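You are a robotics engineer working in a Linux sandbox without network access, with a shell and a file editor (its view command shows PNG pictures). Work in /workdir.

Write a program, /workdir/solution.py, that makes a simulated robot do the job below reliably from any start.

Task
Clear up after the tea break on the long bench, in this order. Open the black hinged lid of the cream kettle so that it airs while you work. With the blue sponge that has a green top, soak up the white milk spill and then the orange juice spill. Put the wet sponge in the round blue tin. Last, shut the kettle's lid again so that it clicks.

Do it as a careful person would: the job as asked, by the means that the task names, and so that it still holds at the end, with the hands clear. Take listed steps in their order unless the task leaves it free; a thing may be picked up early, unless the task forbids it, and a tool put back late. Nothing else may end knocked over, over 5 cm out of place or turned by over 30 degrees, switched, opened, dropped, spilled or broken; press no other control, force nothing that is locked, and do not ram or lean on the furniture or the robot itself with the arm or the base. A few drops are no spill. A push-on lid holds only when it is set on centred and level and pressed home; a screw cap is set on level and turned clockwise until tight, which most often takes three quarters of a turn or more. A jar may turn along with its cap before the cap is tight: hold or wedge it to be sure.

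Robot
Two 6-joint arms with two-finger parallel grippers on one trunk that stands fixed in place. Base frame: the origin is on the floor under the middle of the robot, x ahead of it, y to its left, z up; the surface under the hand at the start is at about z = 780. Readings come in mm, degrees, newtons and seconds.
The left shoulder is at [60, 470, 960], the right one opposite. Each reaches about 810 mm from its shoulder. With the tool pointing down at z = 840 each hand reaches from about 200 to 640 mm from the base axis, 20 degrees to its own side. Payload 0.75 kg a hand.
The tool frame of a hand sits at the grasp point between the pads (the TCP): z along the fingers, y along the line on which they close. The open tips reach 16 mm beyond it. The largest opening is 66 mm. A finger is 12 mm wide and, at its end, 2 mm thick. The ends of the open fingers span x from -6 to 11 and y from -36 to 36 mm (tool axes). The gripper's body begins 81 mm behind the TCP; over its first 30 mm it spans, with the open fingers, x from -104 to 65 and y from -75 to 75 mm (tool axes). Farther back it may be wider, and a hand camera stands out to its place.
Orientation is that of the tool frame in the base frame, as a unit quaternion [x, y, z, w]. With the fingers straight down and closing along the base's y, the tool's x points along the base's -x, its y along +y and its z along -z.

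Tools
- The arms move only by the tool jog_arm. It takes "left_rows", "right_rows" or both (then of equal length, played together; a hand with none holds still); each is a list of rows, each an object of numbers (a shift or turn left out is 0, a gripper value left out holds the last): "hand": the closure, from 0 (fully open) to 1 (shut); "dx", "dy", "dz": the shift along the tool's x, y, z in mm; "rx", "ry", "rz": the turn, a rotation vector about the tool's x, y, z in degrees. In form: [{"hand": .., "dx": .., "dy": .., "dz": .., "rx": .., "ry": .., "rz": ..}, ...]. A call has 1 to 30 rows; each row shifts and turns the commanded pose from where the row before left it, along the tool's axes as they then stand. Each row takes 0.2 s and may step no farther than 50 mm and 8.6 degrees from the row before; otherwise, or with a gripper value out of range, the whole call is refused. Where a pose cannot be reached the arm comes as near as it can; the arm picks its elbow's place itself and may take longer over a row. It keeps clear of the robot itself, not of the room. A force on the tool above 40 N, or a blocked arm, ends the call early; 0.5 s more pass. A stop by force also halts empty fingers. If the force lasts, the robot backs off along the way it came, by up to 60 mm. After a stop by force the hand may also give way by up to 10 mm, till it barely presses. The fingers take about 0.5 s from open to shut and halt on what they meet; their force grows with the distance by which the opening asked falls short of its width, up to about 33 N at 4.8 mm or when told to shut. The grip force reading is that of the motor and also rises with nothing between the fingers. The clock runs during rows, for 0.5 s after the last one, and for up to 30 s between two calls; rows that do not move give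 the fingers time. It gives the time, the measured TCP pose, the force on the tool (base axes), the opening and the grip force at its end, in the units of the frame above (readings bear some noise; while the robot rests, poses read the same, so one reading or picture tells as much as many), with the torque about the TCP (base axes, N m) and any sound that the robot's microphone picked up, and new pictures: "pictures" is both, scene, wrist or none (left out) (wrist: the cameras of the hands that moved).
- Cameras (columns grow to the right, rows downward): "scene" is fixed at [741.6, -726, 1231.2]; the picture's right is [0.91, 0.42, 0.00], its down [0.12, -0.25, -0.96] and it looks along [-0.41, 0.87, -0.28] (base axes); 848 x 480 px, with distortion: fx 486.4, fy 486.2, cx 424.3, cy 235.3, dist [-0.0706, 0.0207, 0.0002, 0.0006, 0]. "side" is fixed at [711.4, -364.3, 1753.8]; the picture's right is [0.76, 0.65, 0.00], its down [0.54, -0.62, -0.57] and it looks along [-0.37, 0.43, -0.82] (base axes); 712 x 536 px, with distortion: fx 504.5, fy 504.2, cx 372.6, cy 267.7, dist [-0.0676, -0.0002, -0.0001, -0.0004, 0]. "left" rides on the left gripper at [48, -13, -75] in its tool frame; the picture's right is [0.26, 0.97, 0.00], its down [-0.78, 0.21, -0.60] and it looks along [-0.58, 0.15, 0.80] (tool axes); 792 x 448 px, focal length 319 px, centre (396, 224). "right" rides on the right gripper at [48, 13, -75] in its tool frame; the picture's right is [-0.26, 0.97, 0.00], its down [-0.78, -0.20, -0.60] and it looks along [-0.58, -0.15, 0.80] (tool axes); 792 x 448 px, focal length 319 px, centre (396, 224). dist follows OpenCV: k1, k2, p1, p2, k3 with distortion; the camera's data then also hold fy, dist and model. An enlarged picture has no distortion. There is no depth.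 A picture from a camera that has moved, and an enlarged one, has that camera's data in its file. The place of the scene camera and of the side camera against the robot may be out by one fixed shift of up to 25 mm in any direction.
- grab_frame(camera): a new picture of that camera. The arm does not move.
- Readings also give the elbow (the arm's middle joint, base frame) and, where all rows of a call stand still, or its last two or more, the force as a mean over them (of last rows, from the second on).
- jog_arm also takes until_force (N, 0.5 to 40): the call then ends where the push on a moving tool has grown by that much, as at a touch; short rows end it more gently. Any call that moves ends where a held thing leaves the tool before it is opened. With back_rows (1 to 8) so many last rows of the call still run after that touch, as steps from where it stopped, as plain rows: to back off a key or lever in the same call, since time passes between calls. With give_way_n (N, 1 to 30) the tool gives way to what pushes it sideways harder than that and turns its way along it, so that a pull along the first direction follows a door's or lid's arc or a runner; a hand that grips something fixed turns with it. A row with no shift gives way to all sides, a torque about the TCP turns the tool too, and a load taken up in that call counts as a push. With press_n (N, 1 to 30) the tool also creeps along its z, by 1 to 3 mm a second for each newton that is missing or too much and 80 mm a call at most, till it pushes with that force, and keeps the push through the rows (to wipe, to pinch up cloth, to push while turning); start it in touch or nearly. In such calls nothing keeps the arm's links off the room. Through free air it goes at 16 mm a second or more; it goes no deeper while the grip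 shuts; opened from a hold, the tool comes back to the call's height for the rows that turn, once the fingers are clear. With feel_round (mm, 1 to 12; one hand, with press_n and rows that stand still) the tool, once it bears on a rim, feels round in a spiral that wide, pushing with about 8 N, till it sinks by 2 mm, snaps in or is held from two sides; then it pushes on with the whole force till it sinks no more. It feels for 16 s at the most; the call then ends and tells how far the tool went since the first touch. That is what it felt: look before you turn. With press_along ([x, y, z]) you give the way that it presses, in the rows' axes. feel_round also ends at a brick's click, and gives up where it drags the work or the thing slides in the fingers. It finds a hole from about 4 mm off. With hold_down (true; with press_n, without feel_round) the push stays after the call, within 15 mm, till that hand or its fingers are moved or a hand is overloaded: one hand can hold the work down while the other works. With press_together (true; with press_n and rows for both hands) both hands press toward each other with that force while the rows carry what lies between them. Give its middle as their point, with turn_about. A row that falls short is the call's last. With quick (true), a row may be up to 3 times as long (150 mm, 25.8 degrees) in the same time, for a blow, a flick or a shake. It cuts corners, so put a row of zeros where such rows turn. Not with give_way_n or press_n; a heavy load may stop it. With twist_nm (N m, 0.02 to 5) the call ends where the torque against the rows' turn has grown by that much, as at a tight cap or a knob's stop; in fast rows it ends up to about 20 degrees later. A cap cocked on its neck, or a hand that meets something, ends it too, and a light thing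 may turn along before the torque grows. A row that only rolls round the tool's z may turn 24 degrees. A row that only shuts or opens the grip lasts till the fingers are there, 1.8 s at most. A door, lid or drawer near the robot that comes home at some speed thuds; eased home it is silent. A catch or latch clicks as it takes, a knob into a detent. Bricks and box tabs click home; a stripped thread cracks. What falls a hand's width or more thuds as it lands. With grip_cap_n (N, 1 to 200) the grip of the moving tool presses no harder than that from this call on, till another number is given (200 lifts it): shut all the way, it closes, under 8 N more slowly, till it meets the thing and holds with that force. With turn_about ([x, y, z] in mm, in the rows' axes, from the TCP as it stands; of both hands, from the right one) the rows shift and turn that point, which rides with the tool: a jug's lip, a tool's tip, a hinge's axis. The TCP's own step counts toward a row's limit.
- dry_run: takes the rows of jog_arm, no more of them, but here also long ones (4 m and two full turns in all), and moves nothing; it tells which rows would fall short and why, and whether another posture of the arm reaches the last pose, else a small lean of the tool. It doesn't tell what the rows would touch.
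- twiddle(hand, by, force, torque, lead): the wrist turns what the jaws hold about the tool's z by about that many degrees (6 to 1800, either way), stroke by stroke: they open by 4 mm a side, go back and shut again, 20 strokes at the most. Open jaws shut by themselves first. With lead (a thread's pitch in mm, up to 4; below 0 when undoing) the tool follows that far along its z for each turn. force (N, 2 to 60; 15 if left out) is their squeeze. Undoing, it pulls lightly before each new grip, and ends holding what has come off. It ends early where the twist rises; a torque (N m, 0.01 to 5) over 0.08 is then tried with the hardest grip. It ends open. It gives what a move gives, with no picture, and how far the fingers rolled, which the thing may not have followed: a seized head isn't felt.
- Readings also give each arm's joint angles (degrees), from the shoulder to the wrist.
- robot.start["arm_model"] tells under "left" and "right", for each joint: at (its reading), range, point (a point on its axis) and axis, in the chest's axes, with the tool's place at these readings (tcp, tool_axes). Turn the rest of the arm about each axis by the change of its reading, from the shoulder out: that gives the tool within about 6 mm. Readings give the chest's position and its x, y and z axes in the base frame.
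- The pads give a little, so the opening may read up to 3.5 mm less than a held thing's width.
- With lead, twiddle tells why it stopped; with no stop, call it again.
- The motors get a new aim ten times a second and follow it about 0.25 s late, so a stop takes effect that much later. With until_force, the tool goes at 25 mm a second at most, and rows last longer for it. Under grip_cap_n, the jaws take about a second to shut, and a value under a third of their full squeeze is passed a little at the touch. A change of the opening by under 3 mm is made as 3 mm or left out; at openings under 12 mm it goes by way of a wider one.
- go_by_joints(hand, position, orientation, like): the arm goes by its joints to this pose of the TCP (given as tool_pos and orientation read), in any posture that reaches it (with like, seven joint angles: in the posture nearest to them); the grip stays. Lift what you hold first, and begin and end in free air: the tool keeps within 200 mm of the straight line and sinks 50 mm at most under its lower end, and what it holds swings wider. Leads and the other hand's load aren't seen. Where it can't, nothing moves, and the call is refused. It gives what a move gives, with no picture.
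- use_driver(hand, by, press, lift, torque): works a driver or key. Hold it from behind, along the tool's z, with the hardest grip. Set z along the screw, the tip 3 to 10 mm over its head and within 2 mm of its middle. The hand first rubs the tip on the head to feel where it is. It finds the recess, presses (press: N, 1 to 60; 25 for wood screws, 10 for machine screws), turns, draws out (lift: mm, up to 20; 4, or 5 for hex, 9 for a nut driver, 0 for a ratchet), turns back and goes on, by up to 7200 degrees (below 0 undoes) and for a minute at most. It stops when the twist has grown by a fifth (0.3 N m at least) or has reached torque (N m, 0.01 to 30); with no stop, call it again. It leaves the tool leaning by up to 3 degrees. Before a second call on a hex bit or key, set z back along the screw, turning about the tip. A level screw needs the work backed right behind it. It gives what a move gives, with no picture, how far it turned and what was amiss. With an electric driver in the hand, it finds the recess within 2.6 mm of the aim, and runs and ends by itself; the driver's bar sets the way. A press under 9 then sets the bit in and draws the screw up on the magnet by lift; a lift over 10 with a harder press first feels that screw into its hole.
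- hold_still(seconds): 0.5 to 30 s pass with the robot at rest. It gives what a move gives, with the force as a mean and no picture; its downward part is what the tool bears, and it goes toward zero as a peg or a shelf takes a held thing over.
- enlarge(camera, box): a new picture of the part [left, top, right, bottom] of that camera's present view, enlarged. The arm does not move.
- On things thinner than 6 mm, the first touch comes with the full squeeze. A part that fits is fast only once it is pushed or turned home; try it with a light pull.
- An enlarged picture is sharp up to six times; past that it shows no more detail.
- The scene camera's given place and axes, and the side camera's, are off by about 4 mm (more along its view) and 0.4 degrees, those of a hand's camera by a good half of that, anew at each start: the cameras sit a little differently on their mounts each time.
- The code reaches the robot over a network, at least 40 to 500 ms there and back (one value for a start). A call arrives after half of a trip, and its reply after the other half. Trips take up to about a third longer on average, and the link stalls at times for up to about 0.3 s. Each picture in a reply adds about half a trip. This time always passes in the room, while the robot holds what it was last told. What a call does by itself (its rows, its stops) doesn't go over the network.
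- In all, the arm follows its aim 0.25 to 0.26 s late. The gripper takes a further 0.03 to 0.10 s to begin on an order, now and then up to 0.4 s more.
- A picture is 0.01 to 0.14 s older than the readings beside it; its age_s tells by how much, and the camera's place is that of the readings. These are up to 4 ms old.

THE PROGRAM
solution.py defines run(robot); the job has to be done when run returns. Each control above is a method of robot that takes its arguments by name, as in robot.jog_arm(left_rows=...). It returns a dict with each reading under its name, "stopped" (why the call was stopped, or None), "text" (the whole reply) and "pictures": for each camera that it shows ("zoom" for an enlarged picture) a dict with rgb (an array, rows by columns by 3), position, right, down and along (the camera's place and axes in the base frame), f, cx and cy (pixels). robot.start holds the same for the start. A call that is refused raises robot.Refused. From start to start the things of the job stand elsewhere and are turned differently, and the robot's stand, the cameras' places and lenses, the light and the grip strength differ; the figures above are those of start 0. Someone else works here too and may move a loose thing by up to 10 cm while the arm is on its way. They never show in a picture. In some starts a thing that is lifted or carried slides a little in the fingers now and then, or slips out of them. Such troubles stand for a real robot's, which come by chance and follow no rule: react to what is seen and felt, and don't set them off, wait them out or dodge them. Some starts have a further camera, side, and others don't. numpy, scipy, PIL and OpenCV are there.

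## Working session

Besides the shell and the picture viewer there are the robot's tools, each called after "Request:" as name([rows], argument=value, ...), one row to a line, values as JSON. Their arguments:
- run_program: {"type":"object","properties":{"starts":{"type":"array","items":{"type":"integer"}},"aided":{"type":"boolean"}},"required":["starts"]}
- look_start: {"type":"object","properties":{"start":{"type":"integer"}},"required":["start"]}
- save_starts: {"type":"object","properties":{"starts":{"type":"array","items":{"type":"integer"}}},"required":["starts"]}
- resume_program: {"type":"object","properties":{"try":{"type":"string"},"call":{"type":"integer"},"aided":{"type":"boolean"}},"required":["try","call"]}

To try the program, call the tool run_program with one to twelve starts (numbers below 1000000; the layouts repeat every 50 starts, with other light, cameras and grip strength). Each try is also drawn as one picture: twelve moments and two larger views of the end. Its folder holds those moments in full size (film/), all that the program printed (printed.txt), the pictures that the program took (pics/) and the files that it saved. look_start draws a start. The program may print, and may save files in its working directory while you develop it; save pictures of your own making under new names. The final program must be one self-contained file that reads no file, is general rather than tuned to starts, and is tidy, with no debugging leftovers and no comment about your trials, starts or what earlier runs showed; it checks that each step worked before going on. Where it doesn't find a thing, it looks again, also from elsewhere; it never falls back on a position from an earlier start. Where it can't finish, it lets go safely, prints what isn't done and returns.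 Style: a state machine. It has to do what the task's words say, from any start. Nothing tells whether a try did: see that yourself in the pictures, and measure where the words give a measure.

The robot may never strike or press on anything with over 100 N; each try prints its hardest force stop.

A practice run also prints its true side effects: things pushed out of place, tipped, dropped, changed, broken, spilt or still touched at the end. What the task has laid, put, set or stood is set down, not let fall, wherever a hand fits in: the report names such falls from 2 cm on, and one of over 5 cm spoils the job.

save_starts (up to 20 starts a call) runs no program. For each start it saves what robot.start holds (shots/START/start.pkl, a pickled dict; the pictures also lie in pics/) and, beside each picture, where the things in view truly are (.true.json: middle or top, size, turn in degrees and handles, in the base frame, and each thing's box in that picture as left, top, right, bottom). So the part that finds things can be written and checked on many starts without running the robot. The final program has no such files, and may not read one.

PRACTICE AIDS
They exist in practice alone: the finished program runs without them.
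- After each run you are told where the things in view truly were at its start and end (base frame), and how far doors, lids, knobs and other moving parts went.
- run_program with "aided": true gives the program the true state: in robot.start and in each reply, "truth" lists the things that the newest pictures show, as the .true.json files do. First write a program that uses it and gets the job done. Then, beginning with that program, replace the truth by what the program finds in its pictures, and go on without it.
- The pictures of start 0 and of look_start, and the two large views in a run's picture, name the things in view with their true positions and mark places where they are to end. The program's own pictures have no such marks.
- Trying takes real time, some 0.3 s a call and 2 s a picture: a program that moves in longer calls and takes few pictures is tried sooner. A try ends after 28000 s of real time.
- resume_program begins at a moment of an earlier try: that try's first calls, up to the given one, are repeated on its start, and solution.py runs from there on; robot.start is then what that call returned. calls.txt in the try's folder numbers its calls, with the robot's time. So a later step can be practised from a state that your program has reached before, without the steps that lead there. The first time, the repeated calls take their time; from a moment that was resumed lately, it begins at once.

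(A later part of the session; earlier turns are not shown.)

View /workdir/v/a.png

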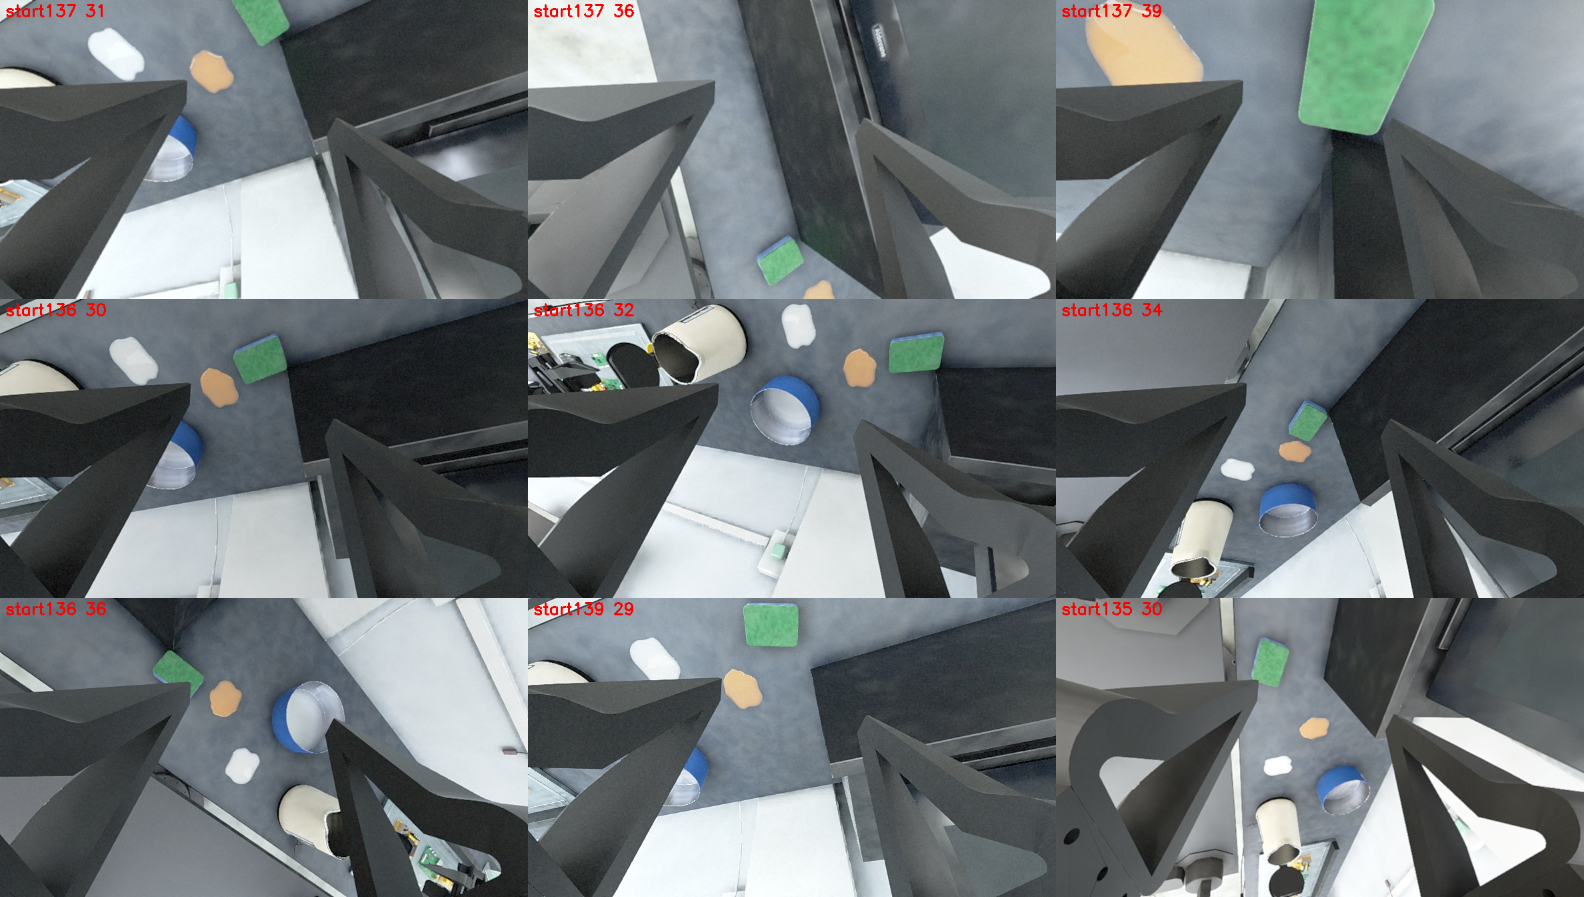

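```bash
cd /workdir && ls && wc -l src/* && cat src/g_tin.py
```

```text
__pycache__
an1.py
an2.py
an3.py
an4.py
an5.py
an6.py
armview.py
build.sh
dat.py
dev
devlib.py
ed.py
exp
gm.py
kcal.py
kd.py
kfits.pkl
lagdat.py
lags.pkl
lib.py
lib0.py
lid.pkl
m13.pkl
mk.sh
mont.py
n.sh
p1.py
p2.py
p3.py
p4.py
pics
pr.sh
replay.py
rows.pkl
runs
shots
sight.pkl
smoke.py
sol_036.py
sol_038.py
sol_dbg.py
solution.py
spillrows.pkl
src
src_018
src_035
start0
summ.py
survey.pkl
sv.py
t1.py
t10.py
t11.py
t12.py
t13.py
t14.py
t15.py
t16.py
t17.py
t18.py
t19.py
t2.py
t20.py
t21.py
t22.py
t23.py
t24.py
t25.py
t26.py
t27.py
t28.py
t29.py
t3.py
t30.py
t31.py
t32.py
t33.py
t34.py
t35.py
t36.py
t37.py
t38.py
t39.py
t4.py
t40.py
t41.py
t42.py
t43.py
t44.py
t45.py
t46.py
t47.py
t5.py
t6.py
t7.py
t8.py
t9.py
v
   79 src/a_head.py
   80 src/b_kin.py
  131 src/c_view.py
  190 src/d_fit.py
  101 src/e_kettle.py
   58 src/f_sponge.py
  105 src/g_tin.py
  142 src/h_room.py
  131 src/i_arm.py
   99 src/j_grasp.py
  623 src/m_job.py
 1739 total


# ---------------------------------------------------------------- the tin

class Tin:
    PERIOD, SHEEN = 1e-3, 0.0
    RADIUS, HEIGHT, FLOOR = 97.5, 85.0, 4.0

    @staticmethod
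    def posed(points, moving, angle):
        return points

    @classmethod
    def edges(cls, fit):
        rim = ring(cls.RADIUS, cls.HEIGHT, 90)
        points, normals = fit.outline(rings([(cls.RADIUS, 1), (cls.RADIUS, cls.HEIGHT)], 120), 4.0)
        wall = points[:, 2] < cls.HEIGHT - 8
        return joined([(rim, fit.curve(rim, rim * [0.01, 0.01, 0]), np.zeros(3), False),
                       (points[wall], normals[wall], BLUE_EDGE, False)])

    @classmethod
    def balls(cls, place):
        centres = np.vstack([rings([(70, 25), (70, 60)], 16), rings([(30, 60)], 5)])
        return place + centres, np.full(len(centres), 33.0)

    @classmethod
    def search(cls, view):
        """The best fit anywhere on the bench: a blue wall round an inside that is not blue."""
        wall = np.vstack([arc(cls.RADIUS, z, 55, 7) for z in (15, 45, 72)])
        around = np.vstack([arc(cls.RADIUS + 14, 0, 80, 9), ring(cls.RADIUS - 14, cls.HEIGHT, 14)])
        places = bench_grid(6.0)
        scores = view.likeness(places, [(wall, view.blue), (around, ~view.blue)])
        return best_fit(view, cls, np.vstack([scattered([*places[i], 0, 0, 0, 0], 5) for i in peaks(places, scores, 60, 2)]))

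    @classmethod
    def holds_sponge(cls, fit):
        """Whether the sponge's colours show through the tin's mouth."""
        x, y = np.meshgrid(*[np.arange(-cls.RADIUS, cls.RADIUS, 2.0)] * 2)
        mouth = np.stack([x, y, np.full(x.shape, cls.HEIGHT)], -1)[np.hypot(x, y) < cls.RADIUS - 12]
        view, uv = fit.view, fit.pixels(mouth)
        red, _, blue = view.at(view.rgb + 8, uv).T
        coloured = view.at(view.green, uv) | (blue / red > 1.45 * np.median(blue / red))
        return (coloured & view.shows(uv)).sum() > 120


# ---------------------------------------------------------------- spills and the cabinet

def spills_in(view, name):
    """Patches of this liquid's colour that have even, bare bench round them: their points, and whether all of them shows."""
    red, _, blue = np.moveaxis(view.rgb, -1, 0)
    white = (red < 1.2 * blue) & (blue < 1.3 * red)
    colours = [view.orange] if name == "juice" else [white & (view.grey > times * view.gloom) for times in (2, 3)]
    for colour in colours:
        for patch in blobs(cv2.morphologyEx((colour & ~view.hidden).astype(np.uint8), cv2.MORPH_OPEN, np.ones((3, 3))), 150):
            points = view.on_level(patch, BENCH)
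            middle, sides, _ = cv2.minAreaRect(points[:, :2].astype(np.float32))
            if not (on_bench(np.array(middle)) and 20 < min(sides) and max(sides) < 150):
                continue
            hull = points[cv2.convexHull(points[:, :2].astype(np.float32), returnPoints=False)[:, 0]]
            outward = unit(hull - [*middle, BENCH])
            whole = view.shows(view.pixels(hull + 5 * outward)).all()
            around = view.pixels(hull + 14 * outward)
            around = around[view.shows(around)]
            if len(around) < 3 or whole and min(sides) < max(35, max(sides) / 2.2):
                continue
            dim, light = np.percentile(view.at(view.grey, around), [10, 90])
            if light < 1.6 * dim and (name == "juice" or np.median(view.at(view.grey, patch)) > 1.5 * light):
                yield points, whole


def liquid_left(view, name, spill):
    """Points in and round a wiped spill where the liquid still shows."""
    x, y = np.meshgrid(*[np.arange(-120, 121, 2.0)] * 2)
    cells = np.stack([x, y, 0 * x], -1).reshape(-1, 3) + spill.mean(0)
    hull = cv2.convexHull(spill[:, :2].astype(np.float32))
    outside = -np.array([cv2.pointPolygonTest(hull, cell, True) for cell in cells[:, :2].tolist()])
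    uv = view.pixels(cells)
    shown, grey = view.shows(uv), view.at(view.grey, uv)
    if shown[outside < 8].mean() < 0.98:
        raise Trouble(f"the place of the {name} is not in view")
    wet = view.at(view.orange, uv) if name == "juice" else grey > 1.55 * np.median(grey[shown & (outside < 45)])
    return cells[shown & wet & (outside < 22)]


def cabinet_corner(view):
    """The near end of the black cabinet's front, where the bench meets it; None unless the view shows that end."""
    step, strip, run = 3.0, 7, 40
    x, y = np.meshgrid(np.arange(view.eye()[0] + 50, 700, step), np.arange(-50, 750, step), indexing="ij")
    uv = view.pixels(np.stack([x, y, np.full(x.shape, BENCH)], -1))
    shown = view.shows(uv) & ~view.at(view.bright | view.green | view.blue | view.orange, uv)
    share, tone = (uniform_filter1d(a, strip, 0, origin=-(strip // 2)) for a in (1.0 * shown, shown * np.log(view.at(view.grey, uv) + 6)))
    tone = np.where(share > 0.5, tone / np.maximum(share, 0.5), np.nan)
    before, behind = tone[:-strip], tone[strip:]
    drop = np.nan_to_num(before - behind)
    front = uniform_filter1d(drop * (drop > 0.4), run, 1, mode="constant")
    i, j = np.unravel_index(front.argmax(), front.shape)
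    if front[i, j] < 0.2:
        return None
    stretch = (drop[i] > 0.4) & (abs(np.arange(len(drop[i])) - j) <= run / 2)
    votes = np.nan_to_num(np.sign(np.median((before + behind)[i, stretch]) / 2 - behind[i]))
    j = np.flatnonzero(stretch)[-1] - np.cumsum(votes[np.flatnonzero(stretch)[-1]::-1]).argmax()
    if (votes[max(j - 10, 0):j] < 0).sum() < 7:
        return None
    i = drop[:, j:j + run].clip(0).sum(1).argmax()
    return np.array([x[i + strip, j] - step / 2, y[i, j] - step / 2, BENCH])
```

```bash
cd /workdir && cat src/m_job.py
```

```text
# ---------------------------------------------------------------- the job

LID_OPEN, LID_AJAR = 82.0, 3.0
PARKED = np.array([0.0, -20.0, 85.0, 0.0, 115.0, 0.0])
SEARCH_SPOTS = np.array([(x, y, BENCH) for y in (50, 200, -100, 350, -250, -400, 480) for x in (430, 310, 600)], float)
CHORES = {"open": "open the kettle's lid", "milk": "soak up the milk", "juice": "soak up the juice",
          "tin": "put the sponge in the tin", "shut": "shut the kettle's lid"}


def spots_near(place, count):
    return [place, *sorted(SEARCH_SPOTS, key=lambda spot: np.linalg.norm(spot - place))[:count]]


class Job:
    """A state machine: each state is a method that checks its own result and returns the next state."""

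    def __init__(self, robot):
        self.robot = robot
        self.arms = {side: Arm(robot, side) for side in SIDES}
        self.room, self.calibration = Room(self.arms), Calibration(self.arms)
        self.first_views = []
        for side in ("right", "left"):
            self.arms[side].camera.calibrate(robot.start["pictures"][side]["rgb"])
            self.first_views.append(View(self.arms[side], robot.start["pictures"][side]["rgb"]))
        self.todo = list(CHORES)
        self.visits = Counter()
        self.bench_views, self.spills, self.glimpses, self.surveyed = [], {}, [], False
        self.corner = self.sponge = self.grasp = self.lid_arm = self.engaged = None

    def run(self):
        allowed = {self.choose_step: 120, self.recover: 30, self.find_kettle: 14, self.pry_catch: 6, self.raise_lid: 7,
                   self.survey: 3, self.find_sponge: 16, self.pick_sponge: 20, self.hand_over: 8, self.wipe: 14,
                   self.put_away: 9, self.lower_lid: 5, self.press_lid: 5}
        state = self.choose_step
        while self.todo and self.visits[state] < allowed[state] and max(arm.bumps for arm in self.arms.values()) < 5:
            self.visits[state] += 1
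            state = self.attempt(state) or self.recover
        self.finish()

    def attempt(self, action, *arguments):
        try:
            return action(*arguments)
        except (Trouble, self.robot.Refused) as trouble:
            print(f"{action.__name__}: {trouble}")
            self.note("TROUBLE", action.__name__, trouble, self.truth("sponge"))
            return None

    def choose_step(self):
        chore = self.todo[0]
        if chore in ("open", "shut"):
            return self.find_kettle
        if not self.surveyed:
            return self.survey
        self.room.keep_dry = [self.spills[later].mean(0) for later in self.todo[1:] if later in self.spills]
        if not self.holding():
            return self.pick_sponge if self.sponge else self.find_sponge
        if not self.grasp.holds(self.arms[self.grasp.side].gap):
            return self.hand_over
        ease = self.chore_ease(self.grasp, chore)
        if ease < USABLE - 3 and self.ranked_grasps(self.grasp.shape)[0][0] > ease + 5:
            return self.hand_over
        return self.put_away if chore == "tin" else self.wipe

    def done(self, chore):
        self.todo.remove(chore)
        return self.choose_step

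    def finish(self):
        self.attempt(self.recover)
        if self.grasp is not None:
            self.attempt(self.hand_over)
        for arm in self.arms.values():
            self.attempt(self.park, arm)
        print("Not done: " + "; ".join(CHORES[chore] for chore in self.todo) if self.todo else "All done.")

    def recover(self):
        """Come away from whatever a hand was working on."""
        self.holding()
        arm, self.engaged = self.engaged, None
        if arm is not None:
            if arm.gap > 5 and not arm.load:
                arm.grip(arm.gap + 20)
            arm.back_off(30)
            way = arm.intended + np.outer(np.arange(3, 15), SHOULDER_UP)
            arm.follow([way[(self.room.clearance(arm.side, way, arm.gap, arm.load) > USABLE).argmax()]], 15)
        return self.choose_step

    # ------------------------------------------------------------ getting about

    def travel(self, arm, goal):
        """Take the arm to these joints, first parking the other one if it is in the way."""
        if np.abs(goal - arm.joints).max() < 0.5:
            return
        if joint_room(goal) < -4:
            raise Trouble(f"the {arm.side} arm does not reach that far")
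        arm.regain_aim()
        self.make_way(arm, goal)
        path = self.room.route(arm.side, arm.intended, goal, arm.gap, arm.load)
        if path is None:
            raise Trouble(f"the {arm.side} arm has no clear way")
        arm.follow(path, 30.0 if arm.load else 42.0)

    def travel_to(self, arm, position, axes):
        self.travel(arm, joints_for(arm.side, position, axes))

    def make_way(self, arm, joints):
        other = self.room.other(arm.side)
        centres, radii = arm_balls(arm.side, joints, OPENING, arm.load)
        if not other.load and (ball_gaps(centres, *other.balls()) - radii).min() < MARGIN:
            self.park(other)

    def park(self, arm):
        self.travel(arm, PARKED)

    def look_at(self, arm, points, **wishes):
        other = self.room.other(arm.side)
        if not other.load and np.linalg.norm(other.position - points.mean(0)) < 300:
            self.park(other)
        self.travel(arm, self.room.vantage(arm, points, **wishes))
        if arm.gap < OPENING - 1:
            arm.grip(OPENING)
        return arm.look()

    def unscreened(self, view, ignore=()):
        return view.behind(*self.room.screens(view.arm.side, ignore))

    def sighted(self, name, fit):
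        """Calibrate the arms on a fit, and bring the places of the things into line with that."""
        self.calibration.add(name, fit)
        places = self.calibration.standing()
        if "kettle" in places:
            self.room.kettle = np.r_[places["kettle"], 0, 0, fit.angle if name == "kettle" else self.room.kettle[6]]
        if "tin" in places:
            self.room.tin = places["tin"][:3]
        if self.corner is not None:
            view, pixel = self.corner
            view.refresh()
            self.room.cabinet = view.on_level(pixel, BENCH)

    def nearer_arm(self, point):
        return self.arms["left" if point[1] > 120 else "right"]

    # ------------------------------------------------------------ the kettle

    def kettle_pose(self, position, axes):
        spin = turn(z=self.room.kettle[3])
        return self.room.kettle[:3] + spin @ position, spin @ axes

    def best_facing(self, facings, pose, enough=5):
        """The first of these facings for which the arm has room enough in this pose, else the one with the most."""
        return max(facings, key=lambda f: min(enough, joint_room(joints_for(self.lid_arm.side, *self.kettle_pose(*pose(f))))))

    def kettle_in(self, view, angles, anywhere=True):
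        """The kettle in this view, sought where it was and then everywhere."""
        view, known = self.unscreened(view, ("kettle", "tin")), self.room.kettle
        believed = 0 if known is None else known[6]
        fit = None if known is None else Kettle.near(view, [*known[:4], 0, 0], angles, believed)
        if anywhere and (fit is None or fit.match < 0.58):
            fit = Kettle.near(view, Kettle.search(view, angles).state[:6], angles, believed)
        if fit.match < 0.58 or fit.count < 110:
            return None
        self.sighted("kettle", fit)
        return fit

    def see_kettle(self, arm, angles):
        fit = self.kettle_in(arm.look(), angles)
        if fit is None:
            raise Trouble("the kettle is not where it was")
        return fit

    def line_up(self, arm, pose, angle, tolerance):
        """Look and correct until the tool stands at this pose in the kettle's frame."""
        fit = self.see_kettle(arm, [angle])
        for _ in range(4):
            arm.settle(*fit.reading(*pose), 1.5)
            fit = self.see_kettle(arm, [angle])
            if np.linalg.norm(fit.reading(*pose)[0] - arm.position) < tolerance:
                break
        return fit

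    def kettle_sightings(self):
        while self.first_views:
            yield self.kettle_in(self.first_views.pop(0), [0])
        spots = sorted(SEARCH_SPOTS[SEARCH_SPOTS[:, 0] == 430], key=lambda spot: spot[1])
        for spot in spots if self.room.kettle is None else spots_near(self.room.kettle[:3], 6):
            view = self.look_at(self.lid_arm or self.nearer_arm(spot), spot + rings([(95, 0), (75, 230)], 8), ignore=("kettle",))
            yield self.kettle_in(view, [0, LID_OPEN])

    def find_kettle(self):
        """Locate the kettle and go on from the state that its lid is in."""
        fit = next(filter(None, self.kettle_sightings()), None)
        self.first_views.clear()
        if fit is None:
            raise Trouble("the kettle is nowhere in sight")
        self.lid_arm = self.nearer_arm(fit.origin)
        if self.todo[0] == "shut":
            return self.lower_lid if fit.angle > 45 else self.press_lid
        return self.pry_catch if fit.angle < 45 else self.done("open")

    def pry_catch(self):
        """The catch is stronger than the kettle is heavy, so it is levered open from the spout, not pulled."""
        arm = self.lid_arm
        facing = self.best_facing((-90, 90), Kettle.spout_pose, 90)
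        self.travel_to(arm, *self.kettle_pose(*Kettle.spout_pose(facing, 70)))
        arm.grip(0, grip_cap_n=200)
        self.engaged = arm
        fit = self.line_up(arm, Kettle.spout_pose(facing, 32), 0, 3.5)
        arm.through([fit.reading(*Kettle.spout_pose(facing, -2))], 8, touching=True)
        self.calibration.moved("kettle")
        seated = best_fit(arm.look(), Kettle, scattered(fit.state, 16, 0.6))
        self.note("tip", seated.fingertip())
        if seated.fingertip()[2] > Kettle.RIM - 5:
            raise Trouble("the fingertips did not get into the spout")
        arm.grip(16)
        for lever in range(3, 28, 3):
            arm.through([fit.reading(*Kettle.spout_pose(facing, -2, lever))], 8, touching=True)
            if arm.gap > 1.5 + 3 * min(self.visits[self.pry_catch], 4):
                break
        self.note("levered", lever, arm.gap)
        arm.grip(0, 2)
        arm.through([fit.reading(*Kettle.spout_pose(facing, 22, lever))], 12, touching=True)
        drawn = best_fit(arm.look(), Kettle, np.vstack([scattered([*fit.state[:6], angle], 8) for angle in (2, 10)]), 4.0)
        self.note("drawn", drawn.fingertip(), drawn.angle, drawn.match)
        hooked = drawn.fingertip()[0] < Kettle.LID_FRONT + 6
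        if hooked:
            self.unhook(drawn)
        else:
            arm.back_off(33)
        self.engaged = None
        return self.find_kettle if hooked else self.raise_lid

    def unhook(self, fit):
        """A fingertip that has caught in the lid's edge takes the lid up with it, and comes free once that stands upright."""
        tip = Kettle.posed(fit.fingertip(), True, -fit.angle)[0]
        axes = turn(z=-fit.heading) @ turn(*fit.error) @ fit.view.axes
        way = [Kettle.posed(tip, True, angle)[0] for angle in np.linspace(fit.angle, LID_OPEN + 3, 18)]
        self.lid_arm.through([fit.reading(point - axes @ FINGERTIP, axes) for point in (*way, way[-1] + 45 * UP)], 9, touching=True)
        self.room.kettle[6] = LID_OPEN

    def take_knob(self, angle):
        arm = self.lid_arm
        self.travel_to(arm, *self.kettle_pose(*Kettle.knob_pose(angle, 70)))
        arm.grip(OPENING)
        self.engaged = arm
        fit = self.line_up(arm, Kettle.knob_pose(angle, 30), angle, 5.0)
        arm.settle(*fit.reading(*Kettle.knob_pose(angle)), 1.5, 10)
        self.calibration.moved("kettle")
        arm.grip(0, 2, grip_cap_n=15)
        self.note("knob", arm.gap)
        if not 15 < arm.gap < 28:
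            raise Trouble("the fingers missed the knob")
        return fit

    def swing(self, fit, start, end):
        angles = np.linspace(start, end, int(abs(end - start) / 5) + 2)
        self.lid_arm.through([fit.reading(*Kettle.knob_pose(angle)) for angle in angles], 12, touching=True)

    def leave_knob(self, angle):
        self.lid_arm.grip(45)
        self.lid_arm.back_off(45)
        self.engaged = None
        self.room.kettle[6] = angle

    def raise_lid(self):
        trial = 16.0
        fit = self.take_knob(LID_AJAR)
        self.swing(fit, LID_AJAR, trial)
        view = self.lid_arm.look()
        free, caught = (best_fit(view, Kettle, scattered([*fit.origin + lift * UP, *fit.state[3:6], angle], 14)).match
                        for lift, angle in ((0, trial), (15, 0)))
        self.note("trial", free, caught)
        if caught > free:
            self.swing(fit, trial, 0)
            self.leave_knob(0)
            print("raise_lid: the catch still holds")
            return self.pry_catch
        self.swing(fit, trial, LID_OPEN + 2 * min(self.visits[self.raise_lid], 4))
        self.note("swung")
        self.leave_knob(LID_OPEN)
        if self.see_kettle(self.lid_arm, [LID_AJAR, LID_OPEN]).angle < 65:
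            print("raise_lid: the lid did not stay open")
            return self.raise_lid
        return self.done("open")

    def lower_lid(self):
        fit = self.take_knob(LID_OPEN)
        self.lid_arm.sounds.clear()
        self.swing(fit, LID_OPEN, LID_AJAR)
        self.note("lowered")
        self.leave_knob(LID_AJAR)
        return self.press_lid

    def press_lid(self):
        def over_knob(height, facing):
            axes = tool_axes(facing)
            return Kettle.KNOB + (5 + height) * UP - axes @ FINGERTIP, axes

        arm = self.lid_arm
        facing = self.best_facing((180, 135, 225, 90, 270), lambda facing: over_knob(25, facing))
        self.travel_to(arm, *self.kettle_pose(*over_knob(45, facing)))
        self.engaged = arm
        fit = self.line_up(arm, over_knob(25, facing), LID_AJAR, 4.0)
        arm.grip(0, grip_cap_n=200)
        for depth in range(0, 28, 3):
            if arm.heard("click"):
                break
            arm.through([fit.reading(*over_knob(-depth, facing))], 8, touching=True)
        self.note("pressed", depth)
        arm.through([fit.reading(*over_knob(60, facing))], 15)
        self.engaged = None
        self.calibration.moved("kettle")
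        if not arm.heard("click"):
            raise Trouble("the lid did not click")
        return self.done("shut")

    # ------------------------------------------------------------ the things on the bench

    def tin_in(self, view):
        fit = Tin.search(self.unscreened(view, ("tin",)))
        self.note("tinfit", fit.state[:6], fit.match, fit.count)
        if fit.match < 0.6 or fit.count < 70:
            return None
        self.sighted("tin", fit)
        return fit

    def sponge_in(self, view, shapes=(UPRIGHT,)):
        view = self.unscreened(view)
        for group in shapes[:1], shapes[1:]:
            fits = [fit for shape in group for fit in shape.search(view) if fit.match > 0.52 and fit.count > 50]
            if fits:
                self.sponge = max(fits, key=lambda fit: fit.match)
< truncated lines 334-354 >
... is self.bench_views[-1]:
                    self.glimpses.append((name, points.mean(0)))
        # Of several sightings, the nearest and steepest one counts.
        self.spills.update((name, points) for _, name, points in sorted(sightings, key=lambda entry: -entry[0]))

    def see_cabinet(self, points, extras):
        """Look at these points from the bench's front, and note the cabinet's corner if that shows it."""
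        view = self.look_at(self.arms["left"], points, extras=extras, farthest=260)
        self.take_stock(view)
        corner = cabinet_corner(self.unscreened(view))
        self.note("corner", None if corner is None else (corner - self.room.kettle[:3]).round())
        if corner is not None and (self.corner is None or np.linalg.norm(corner - self.room.cabinet) < 90):
            self.corner, self.room.cabinet = (view, view.pixels(corner)), corner

    def unseen(self, spot, radius):
        return not any(view.shows(view.pixels(spot + ring(radius, 0, 12))).all() for view in self.bench_views)

    def survey(self):
        def missing():
            found = {**self.spills, "tin": self.room.tin, "sponge": self.sponge}
            return [name for name in ("milk", "juice", "tin", "sponge") if found.get(name) is None]

        for y in (270, 130, 410, 0):
            if self.corner is None:
                self.see_cabinet([470, y, BENCH] + ring(140, 0, 10), self.room.kettle[:3] + rings([(75, 0), (60, 200)], 4))
        spots = [spot + RANDOM.uniform(-25, 25, 3) * [1, 1, 0] for spot in SEARCH_SPOTS
                 if np.linalg.norm(spot - self.room.kettle[:3]) > 150]
        while missing() and spots:
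            self.glimpses = [glimpse for glimpse in self.glimpses if glimpse[0] in missing()]
            spot = self.glimpses.pop(0)[1] if self.glimpses else spots.pop(0)
            if self.unseen(spot, 85):
                extras = np.array([other for other in spots if self.unseen(other, 60)] + [spot])
                self.take_stock(self.look_at(self.nearer_arm(spot), spot + ring(90, 0, 10), extras=extras))
            if len(self.bench_views) > 18:
                break
        if missing():
            self.bench_views.clear()
            raise Trouble("not found: " + ", ".join(missing()))
        if self.corner is not None:
            self.see_cabinet(self.room.cabinet + ring(70, 0, 10), self.sponge.origin + ring(70, 0, 8))
        self.room.front = min(points[:, 0].mean() for points in self.spills.values()) - 60
        self.surveyed = True
        return self.choose_step

    def see_tin(self, arm):
        for spot in spots_near(self.room.tin, 5):
            fit = self.tin_in(self.look_at(arm, spot + rings([(Tin.RADIUS, 0), (Tin.RADIUS, Tin.HEIGHT)], 10), ignore=("tin",)))
            if fit is not None:
                return fit
        raise Trouble("the tin is nowhere in sight")

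    def find_sponge(self):
        for spot in spots_near(self.room.sponge, 9):
            view = self.look_at(self.nearer_arm(spot), spot + rings([(100, 0), (100, Tin.HEIGHT)], 10), ignore=("tin",))
            tin = self.todo[0] == "tin" and np.linalg.norm(spot - self.room.tin) < 200 and self.tin_in(view)
            if tin and Tin.holds_sponge(tin):
                self.room.sponge = None
                return self.done("tin")
            if self.sponge_in(view, ANY_WAY_UP):
                return self.choose_step
        raise Trouble("the sponge is nowhere in sight")

    # ------------------------------------------------------------ the work with the sponge

    def chore_ease(self, grasp, chore):
        return (grasp.tin_plan(self.room) if chore == "tin" else grasp.wipe_plan(self.room, self.spills[chore]))[0]

    def ranked_grasps(self, shape):
        """Grasps with their worth: the chores that each can do in a row, and how easily."""
        ranked = []
        for side, tilt in product(SIDES, Grasp.TILTS):
            grasp, worth, least = Grasp(side, shape, tilt), -np.inf, MARGIN
            for count, chore in enumerate(self.todo[:-1]):
                least = min(least, self.chore_ease(grasp, chore))
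                if least < USABLE:
                    worth = max(worth, least)
                    break
                worth = max(worth, 40 + 16 * count + least)
            ranked.append((worth - abs(tilt) / 12, grasp))
        return sorted(ranked, key=lambda entry: -entry[0])

    def holding(self):
        """Whether a hand has the sponge; if it has lost it, that is noted."""
        if self.grasp is not None:
            arm = self.arms[self.grasp.side]
            arm.grip(0, 2)
            if arm.gap < 10:
                self.forget_grasp(arm)
        return self.grasp is not None

    def forget_grasp(self, arm):
        self.room.sponge = np.r_[(arm.position + arm.axes @ self.grasp.middle)[:2], BENCH]
        self.grasp, arm.load = None, ()

    def release(self, arm, shape, rise=None):
        """Let go and come up, straight or by so much of the joints' `rise` per millimetre. A sponge that hangs on
        a fingertip keeps its place in the picture meanwhile; shutting and opening the fingers strips it off."""
        joints = arm.intended
        position, axes = pose_of(arm.side, joints)

        def outline_from(up):
            arm.follow([joints_for(arm.side, position + up * UP, axes) if rise is None else joints + up * rise], 10)
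            return shape.mask(arm.look())

        for _ in range(5):
            arm.grip(OPENING, 2)
            self.note("opened", self.truth("sponge"))
            outline = outline_from(10)
            for up in (28, 48):
                before, outline = outline, outline_from(up)
                self.note("risen", (before & outline).sum() / ((before | outline).sum() + 1.0), outline.sum(), self.truth("sponge"))
                if (before & outline).sum() > 0.9 * (before | outline).sum() + 500:
                    break
            else:
                return
            outline_from(13)
            arm.grip(0, grip_cap_n=200)
        raise Trouble("the sponge clings to the fingers")

    def plan_pick(self):
        """The best grasp, with the heading to take the sponge at, the finger that goes down first, and the ease of that."""
        options = []
        for (worth, grasp), flip, finger in product(self.ranked_grasps(self.sponge.shape), (0, 180), (-1, 1)):
            heading = self.sponge.heading + flip
            ease = grasp.pick_ease(self.room, self.sponge.origin[None], np.array([heading]), finger)[0]
            pushed_inward = finger * np.sin(np.radians(heading))
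            options.append((worth + ease - 20 * max(USABLE - ease, 0) + 3 * pushed_inward, grasp, heading, finger, ease))
        return max(options, key=lambda option: option[0])[1:]

    def pick_sponge(self):
        grasp, heading, finger, ease = self.plan_pick()
        self.note("pick", grasp.side, grasp.tilt, heading, finger, ease)
        place, self.sponge = self.sponge.origin, None
        if ease < 0:
            raise Trouble("neither hand gets at the sponge")
        arm, poses, spin = self.arms[grasp.side], grasp.approach(finger), turn(z=heading)
        self.make_way(arm, joints_for(arm.side, *grasp.tool(place, heading)))
        self.travel_to(arm, place + spin @ poses[0][0], spin @ poses[0][1])
        arm.grip(OPENING)
        fit = self.sponge_in(arm.look(), ANY_WAY_UP)
        if fit is None:
            raise Trouble("the sponge is not where it was")
        fit.state[3] = heading + wrapped(fit.heading - heading, 180)
        self.note("sponge", fit.state[:6], fit.match, fit.count, self.truth("sponge"))
        if (fit.shape is not grasp.shape or np.linalg.norm(fit.origin - place) > 25 or abs(fit.heading - heading) > 15
                or grasp.pick_ease(self.room, fit.origin[None], fit.state[3:4], finger)[0] < min(ease, USABLE) - 5):
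            return self.choose_step
        self.sponge, self.engaged = None, arm
        for _ in range(3):
            arm.settle(*fit.reading(*poses[1]), 1.5)
            fit = best_fit(arm.look(), grasp.shape, scattered(fit.state, 20))
            self.note("sponge", fit.state[:6], fit.match, fit.count, self.truth("sponge"))
            miss = np.linalg.norm(fit.reading(*poses[1])[0] - arm.position)
            if fit.match < 0.5 or miss > 25:
                raise Trouble("the sponge is not where it was")
            if miss < 4:
                break
        self.calibration.moved("sponge")
        arm.through([fit.reading(*pose) for pose in poses[2:]], 7, touching=True)
        self.note("down", arm.position - fit.reading(*poses[-1])[0])
        if arm.position[2] > fit.reading(*poses[-1])[0][2] + 3:
            arm.settle(*fit.reading(*poses[-1]), 3.0, 7)
            self.note("down", arm.position - fit.reading(*poses[-1])[0])
        arm.grip(0, 2, grip_cap_n=6)
        self.note("gripped", arm.gap, (self.truth("sponge") - arm.position) @ arm.axes - grasp.middle if REC[0].T else "")
        arm.back_off(0, 30)
        arm.grip(0, 4)
        self.note("lifted", arm.gap)
        if not grasp.holds(arm.gap):
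            arm.back_off(0, Grasp.FALL - 30)
            self.release(arm, grasp.shape)
            self.engaged = None
            raise Trouble("the sponge does not sit right in the fingers")
        self.grasp, arm.load, self.room.sponge, self.engaged = grasp, grasp.load, None, None
        return self.choose_step

    def hand_over(self):
        """Put the sponge down on bare bench where it can be taken up in the best way for the next chore."""
        grasp, arm = self.grasp, self.arms[self.grasp.side]
        spills = np.array([points.mean(0) for points in self.spills.values()])
        x, y, headings = (a.ravel() for a in np.meshgrid(np.arange(-30, 121, 30), np.arange(-30, 301, 30), np.arange(0, 360, 20)))
        places = spills.min(0) + np.c_[x, y, 0 * x]
        eases = np.minimum(*(grasp.hold_ease(self.room, places + up * UP, headings) for up in (10, 70)))
        for chore in set(self.todo) & set(self.spills):
            eases[np.linalg.norm(places - self.spills[chore].mean(0), axis=1) < 135] = 0
        usable = eases > USABLE
        if not usable.any():
            raise Trouble("there is no place to set the sponge down")
        places, headings, eases = places[usable], headings[usable], eases[usable]
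        worths = [worth + np.where(ease < USABLE, -100, ease)
                  for worth, taker in self.ranked_grasps(grasp.shape)[:4] for flip in (0, 180)
                  for ease in [np.minimum(*(taker.pick_ease(self.room, places, headings + flip, f) for f in (-1, 1)))]]
        best = (eases + np.max(worths, 0) - np.linalg.norm(places - arm.position, axis=1) / 100).argmax()
        position, axes = grasp.tool(places[best] + Grasp.FALL * UP, headings[best])
        self.note("over", places[best], headings[best])
        self.travel_to(arm, position + 20 * UP, axes)
        self.engaged = arm
        arm.settle(position, axes, 2.0, 8)
        self.note("low", self.truth("sponge"))
        self.forget_grasp(arm)
        self.release(arm, grasp.shape)
        self.engaged = None
        return self.choose_step

    def wipe(self):
        name, grasp, arm = self.todo[0], self.grasp, self.arms[self.grasp.side]
        _, places, heading = grasp.wipe_plan(self.room, self.spills[name])
        positions, axes = grasp.tool(places, heading)
        self.note("wipe", name, self.spills[name].mean(0), heading, _)
        self.make_way(arm, joints_for(arm.side, positions, axes))
        self.travel_to(arm, positions[0] + 25 * UP, axes)
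        self.engaged = arm
        self.visits[name] += 1
        squash = 10 if self.visits[name] == 1 else 15
        arm.through([(position - squash * UP, axes) for position in (*positions, *positions[-2::-1])], 8, touching=True)
        self.note("wiped", arm.gap, arm.position[2] - positions[0][2], self.truth("sponge"))
        arm.through([(positions[0] + 35 * UP, axes)])
        self.engaged = None
        self.draw_aside(arm, self.spills[name].mean(0), heading)
        view = self.unscreened(self.look_at(self.room.other(arm.side), self.spills[name].mean(0) + ring(75, 0, 12)))
        left = liquid_left(view, name, self.spills[name])
        missed = [points for points, whole in spills_in(view, name) if whole]
        self.note("residue", len(left), len(missed), arm.gap, self.held())
        if len(left) <= 5 and not missed:
            return self.done(name)
        self.spills[name] = np.vstack([left, missed[0] if missed else self.spills[name]])
        return self.choose_step

    def draw_aside(self, arm, place, heading):
        """Take the sponge off this place, so that the other hand can look at it."""
        places = np.tile(place + rings([(150, 35), (200, 35), (160, 90)], 18), (3, 1))
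        joints = joints_for(arm.side, *self.grasp.tool(places, heading + np.repeat([0, -25, 25], len(places) // 3)))
        ease = self.room.ease(arm.side, joints, arm.gap, arm.load)
        merit = (ease - 50 * np.maximum(USABLE - ease, 0) - self.room.carrying_cost(places) / 20
                 - np.linalg.norm(places - SHOULDERS[arm.side], axis=1) / 10 - np.linalg.norm(joints - arm.joints, axis=1) / 5)
        self.travel(arm, joints[merit.argmax()])

    def put_away(self):
        grasp, arm, planned = self.grasp, self.arms[self.grasp.side], self.room.tin
        ease, joints, rise = grasp.tin_plan(self.room)
        self.note("tin", self.room.tin, self.truth("biscuit tin"), ease, joints)
        if ease < 0:
            raise Trouble("neither hand gets into the tin")
        above = Tin.HEIGHT + 26
        self.travel(arm, joints + above * rise)
        self.see_tin(self.room.other(arm.side))
        shift = self.room.tin - planned
        position, axes = pose_of(arm.side, joints)
        joints = joints_for(arm.side, position + shift, axes)
        if np.linalg.norm(shift) > 15 or joint_room(joints) < -4:
            return self.choose_step
        arm.settle(*pose_of(arm.side, joints + above * rise), 3.0)
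        self.engaged = arm
        for up in (25, 8, 0):
            arm.follow([joints + up * rise], 10)
        self.note("low", shift + planned, "miss", arm.position - pose_of(arm.side, joints)[0], "aim", arm.position + arm.axes @ self.grasp.middle - shift - planned, self.truth("sponge") - self.truth("biscuit tin") + 42 * UP if REC[0].T else "")
        if (arm.position + arm.axes @ grasp.middle)[2] - grasp.shape.size[2] / 2 > BENCH + Tin.FLOOR + Grasp.LONGEST_FALL:
            arm.follow([joints + above * rise], 14)
            self.engaged = None
            raise Trouble("the hand does not get down into the tin")
        self.forget_grasp(arm)
        self.release(arm, grasp.shape, rise)
        arm.follow([joints + above * rise], 14)
        self.note("drawn off", self.truth("sponge"), self.truth("biscuit tin"))
        self.engaged = None
        return self.find_sponge


def run(robot):
    Job(robot).run()
```

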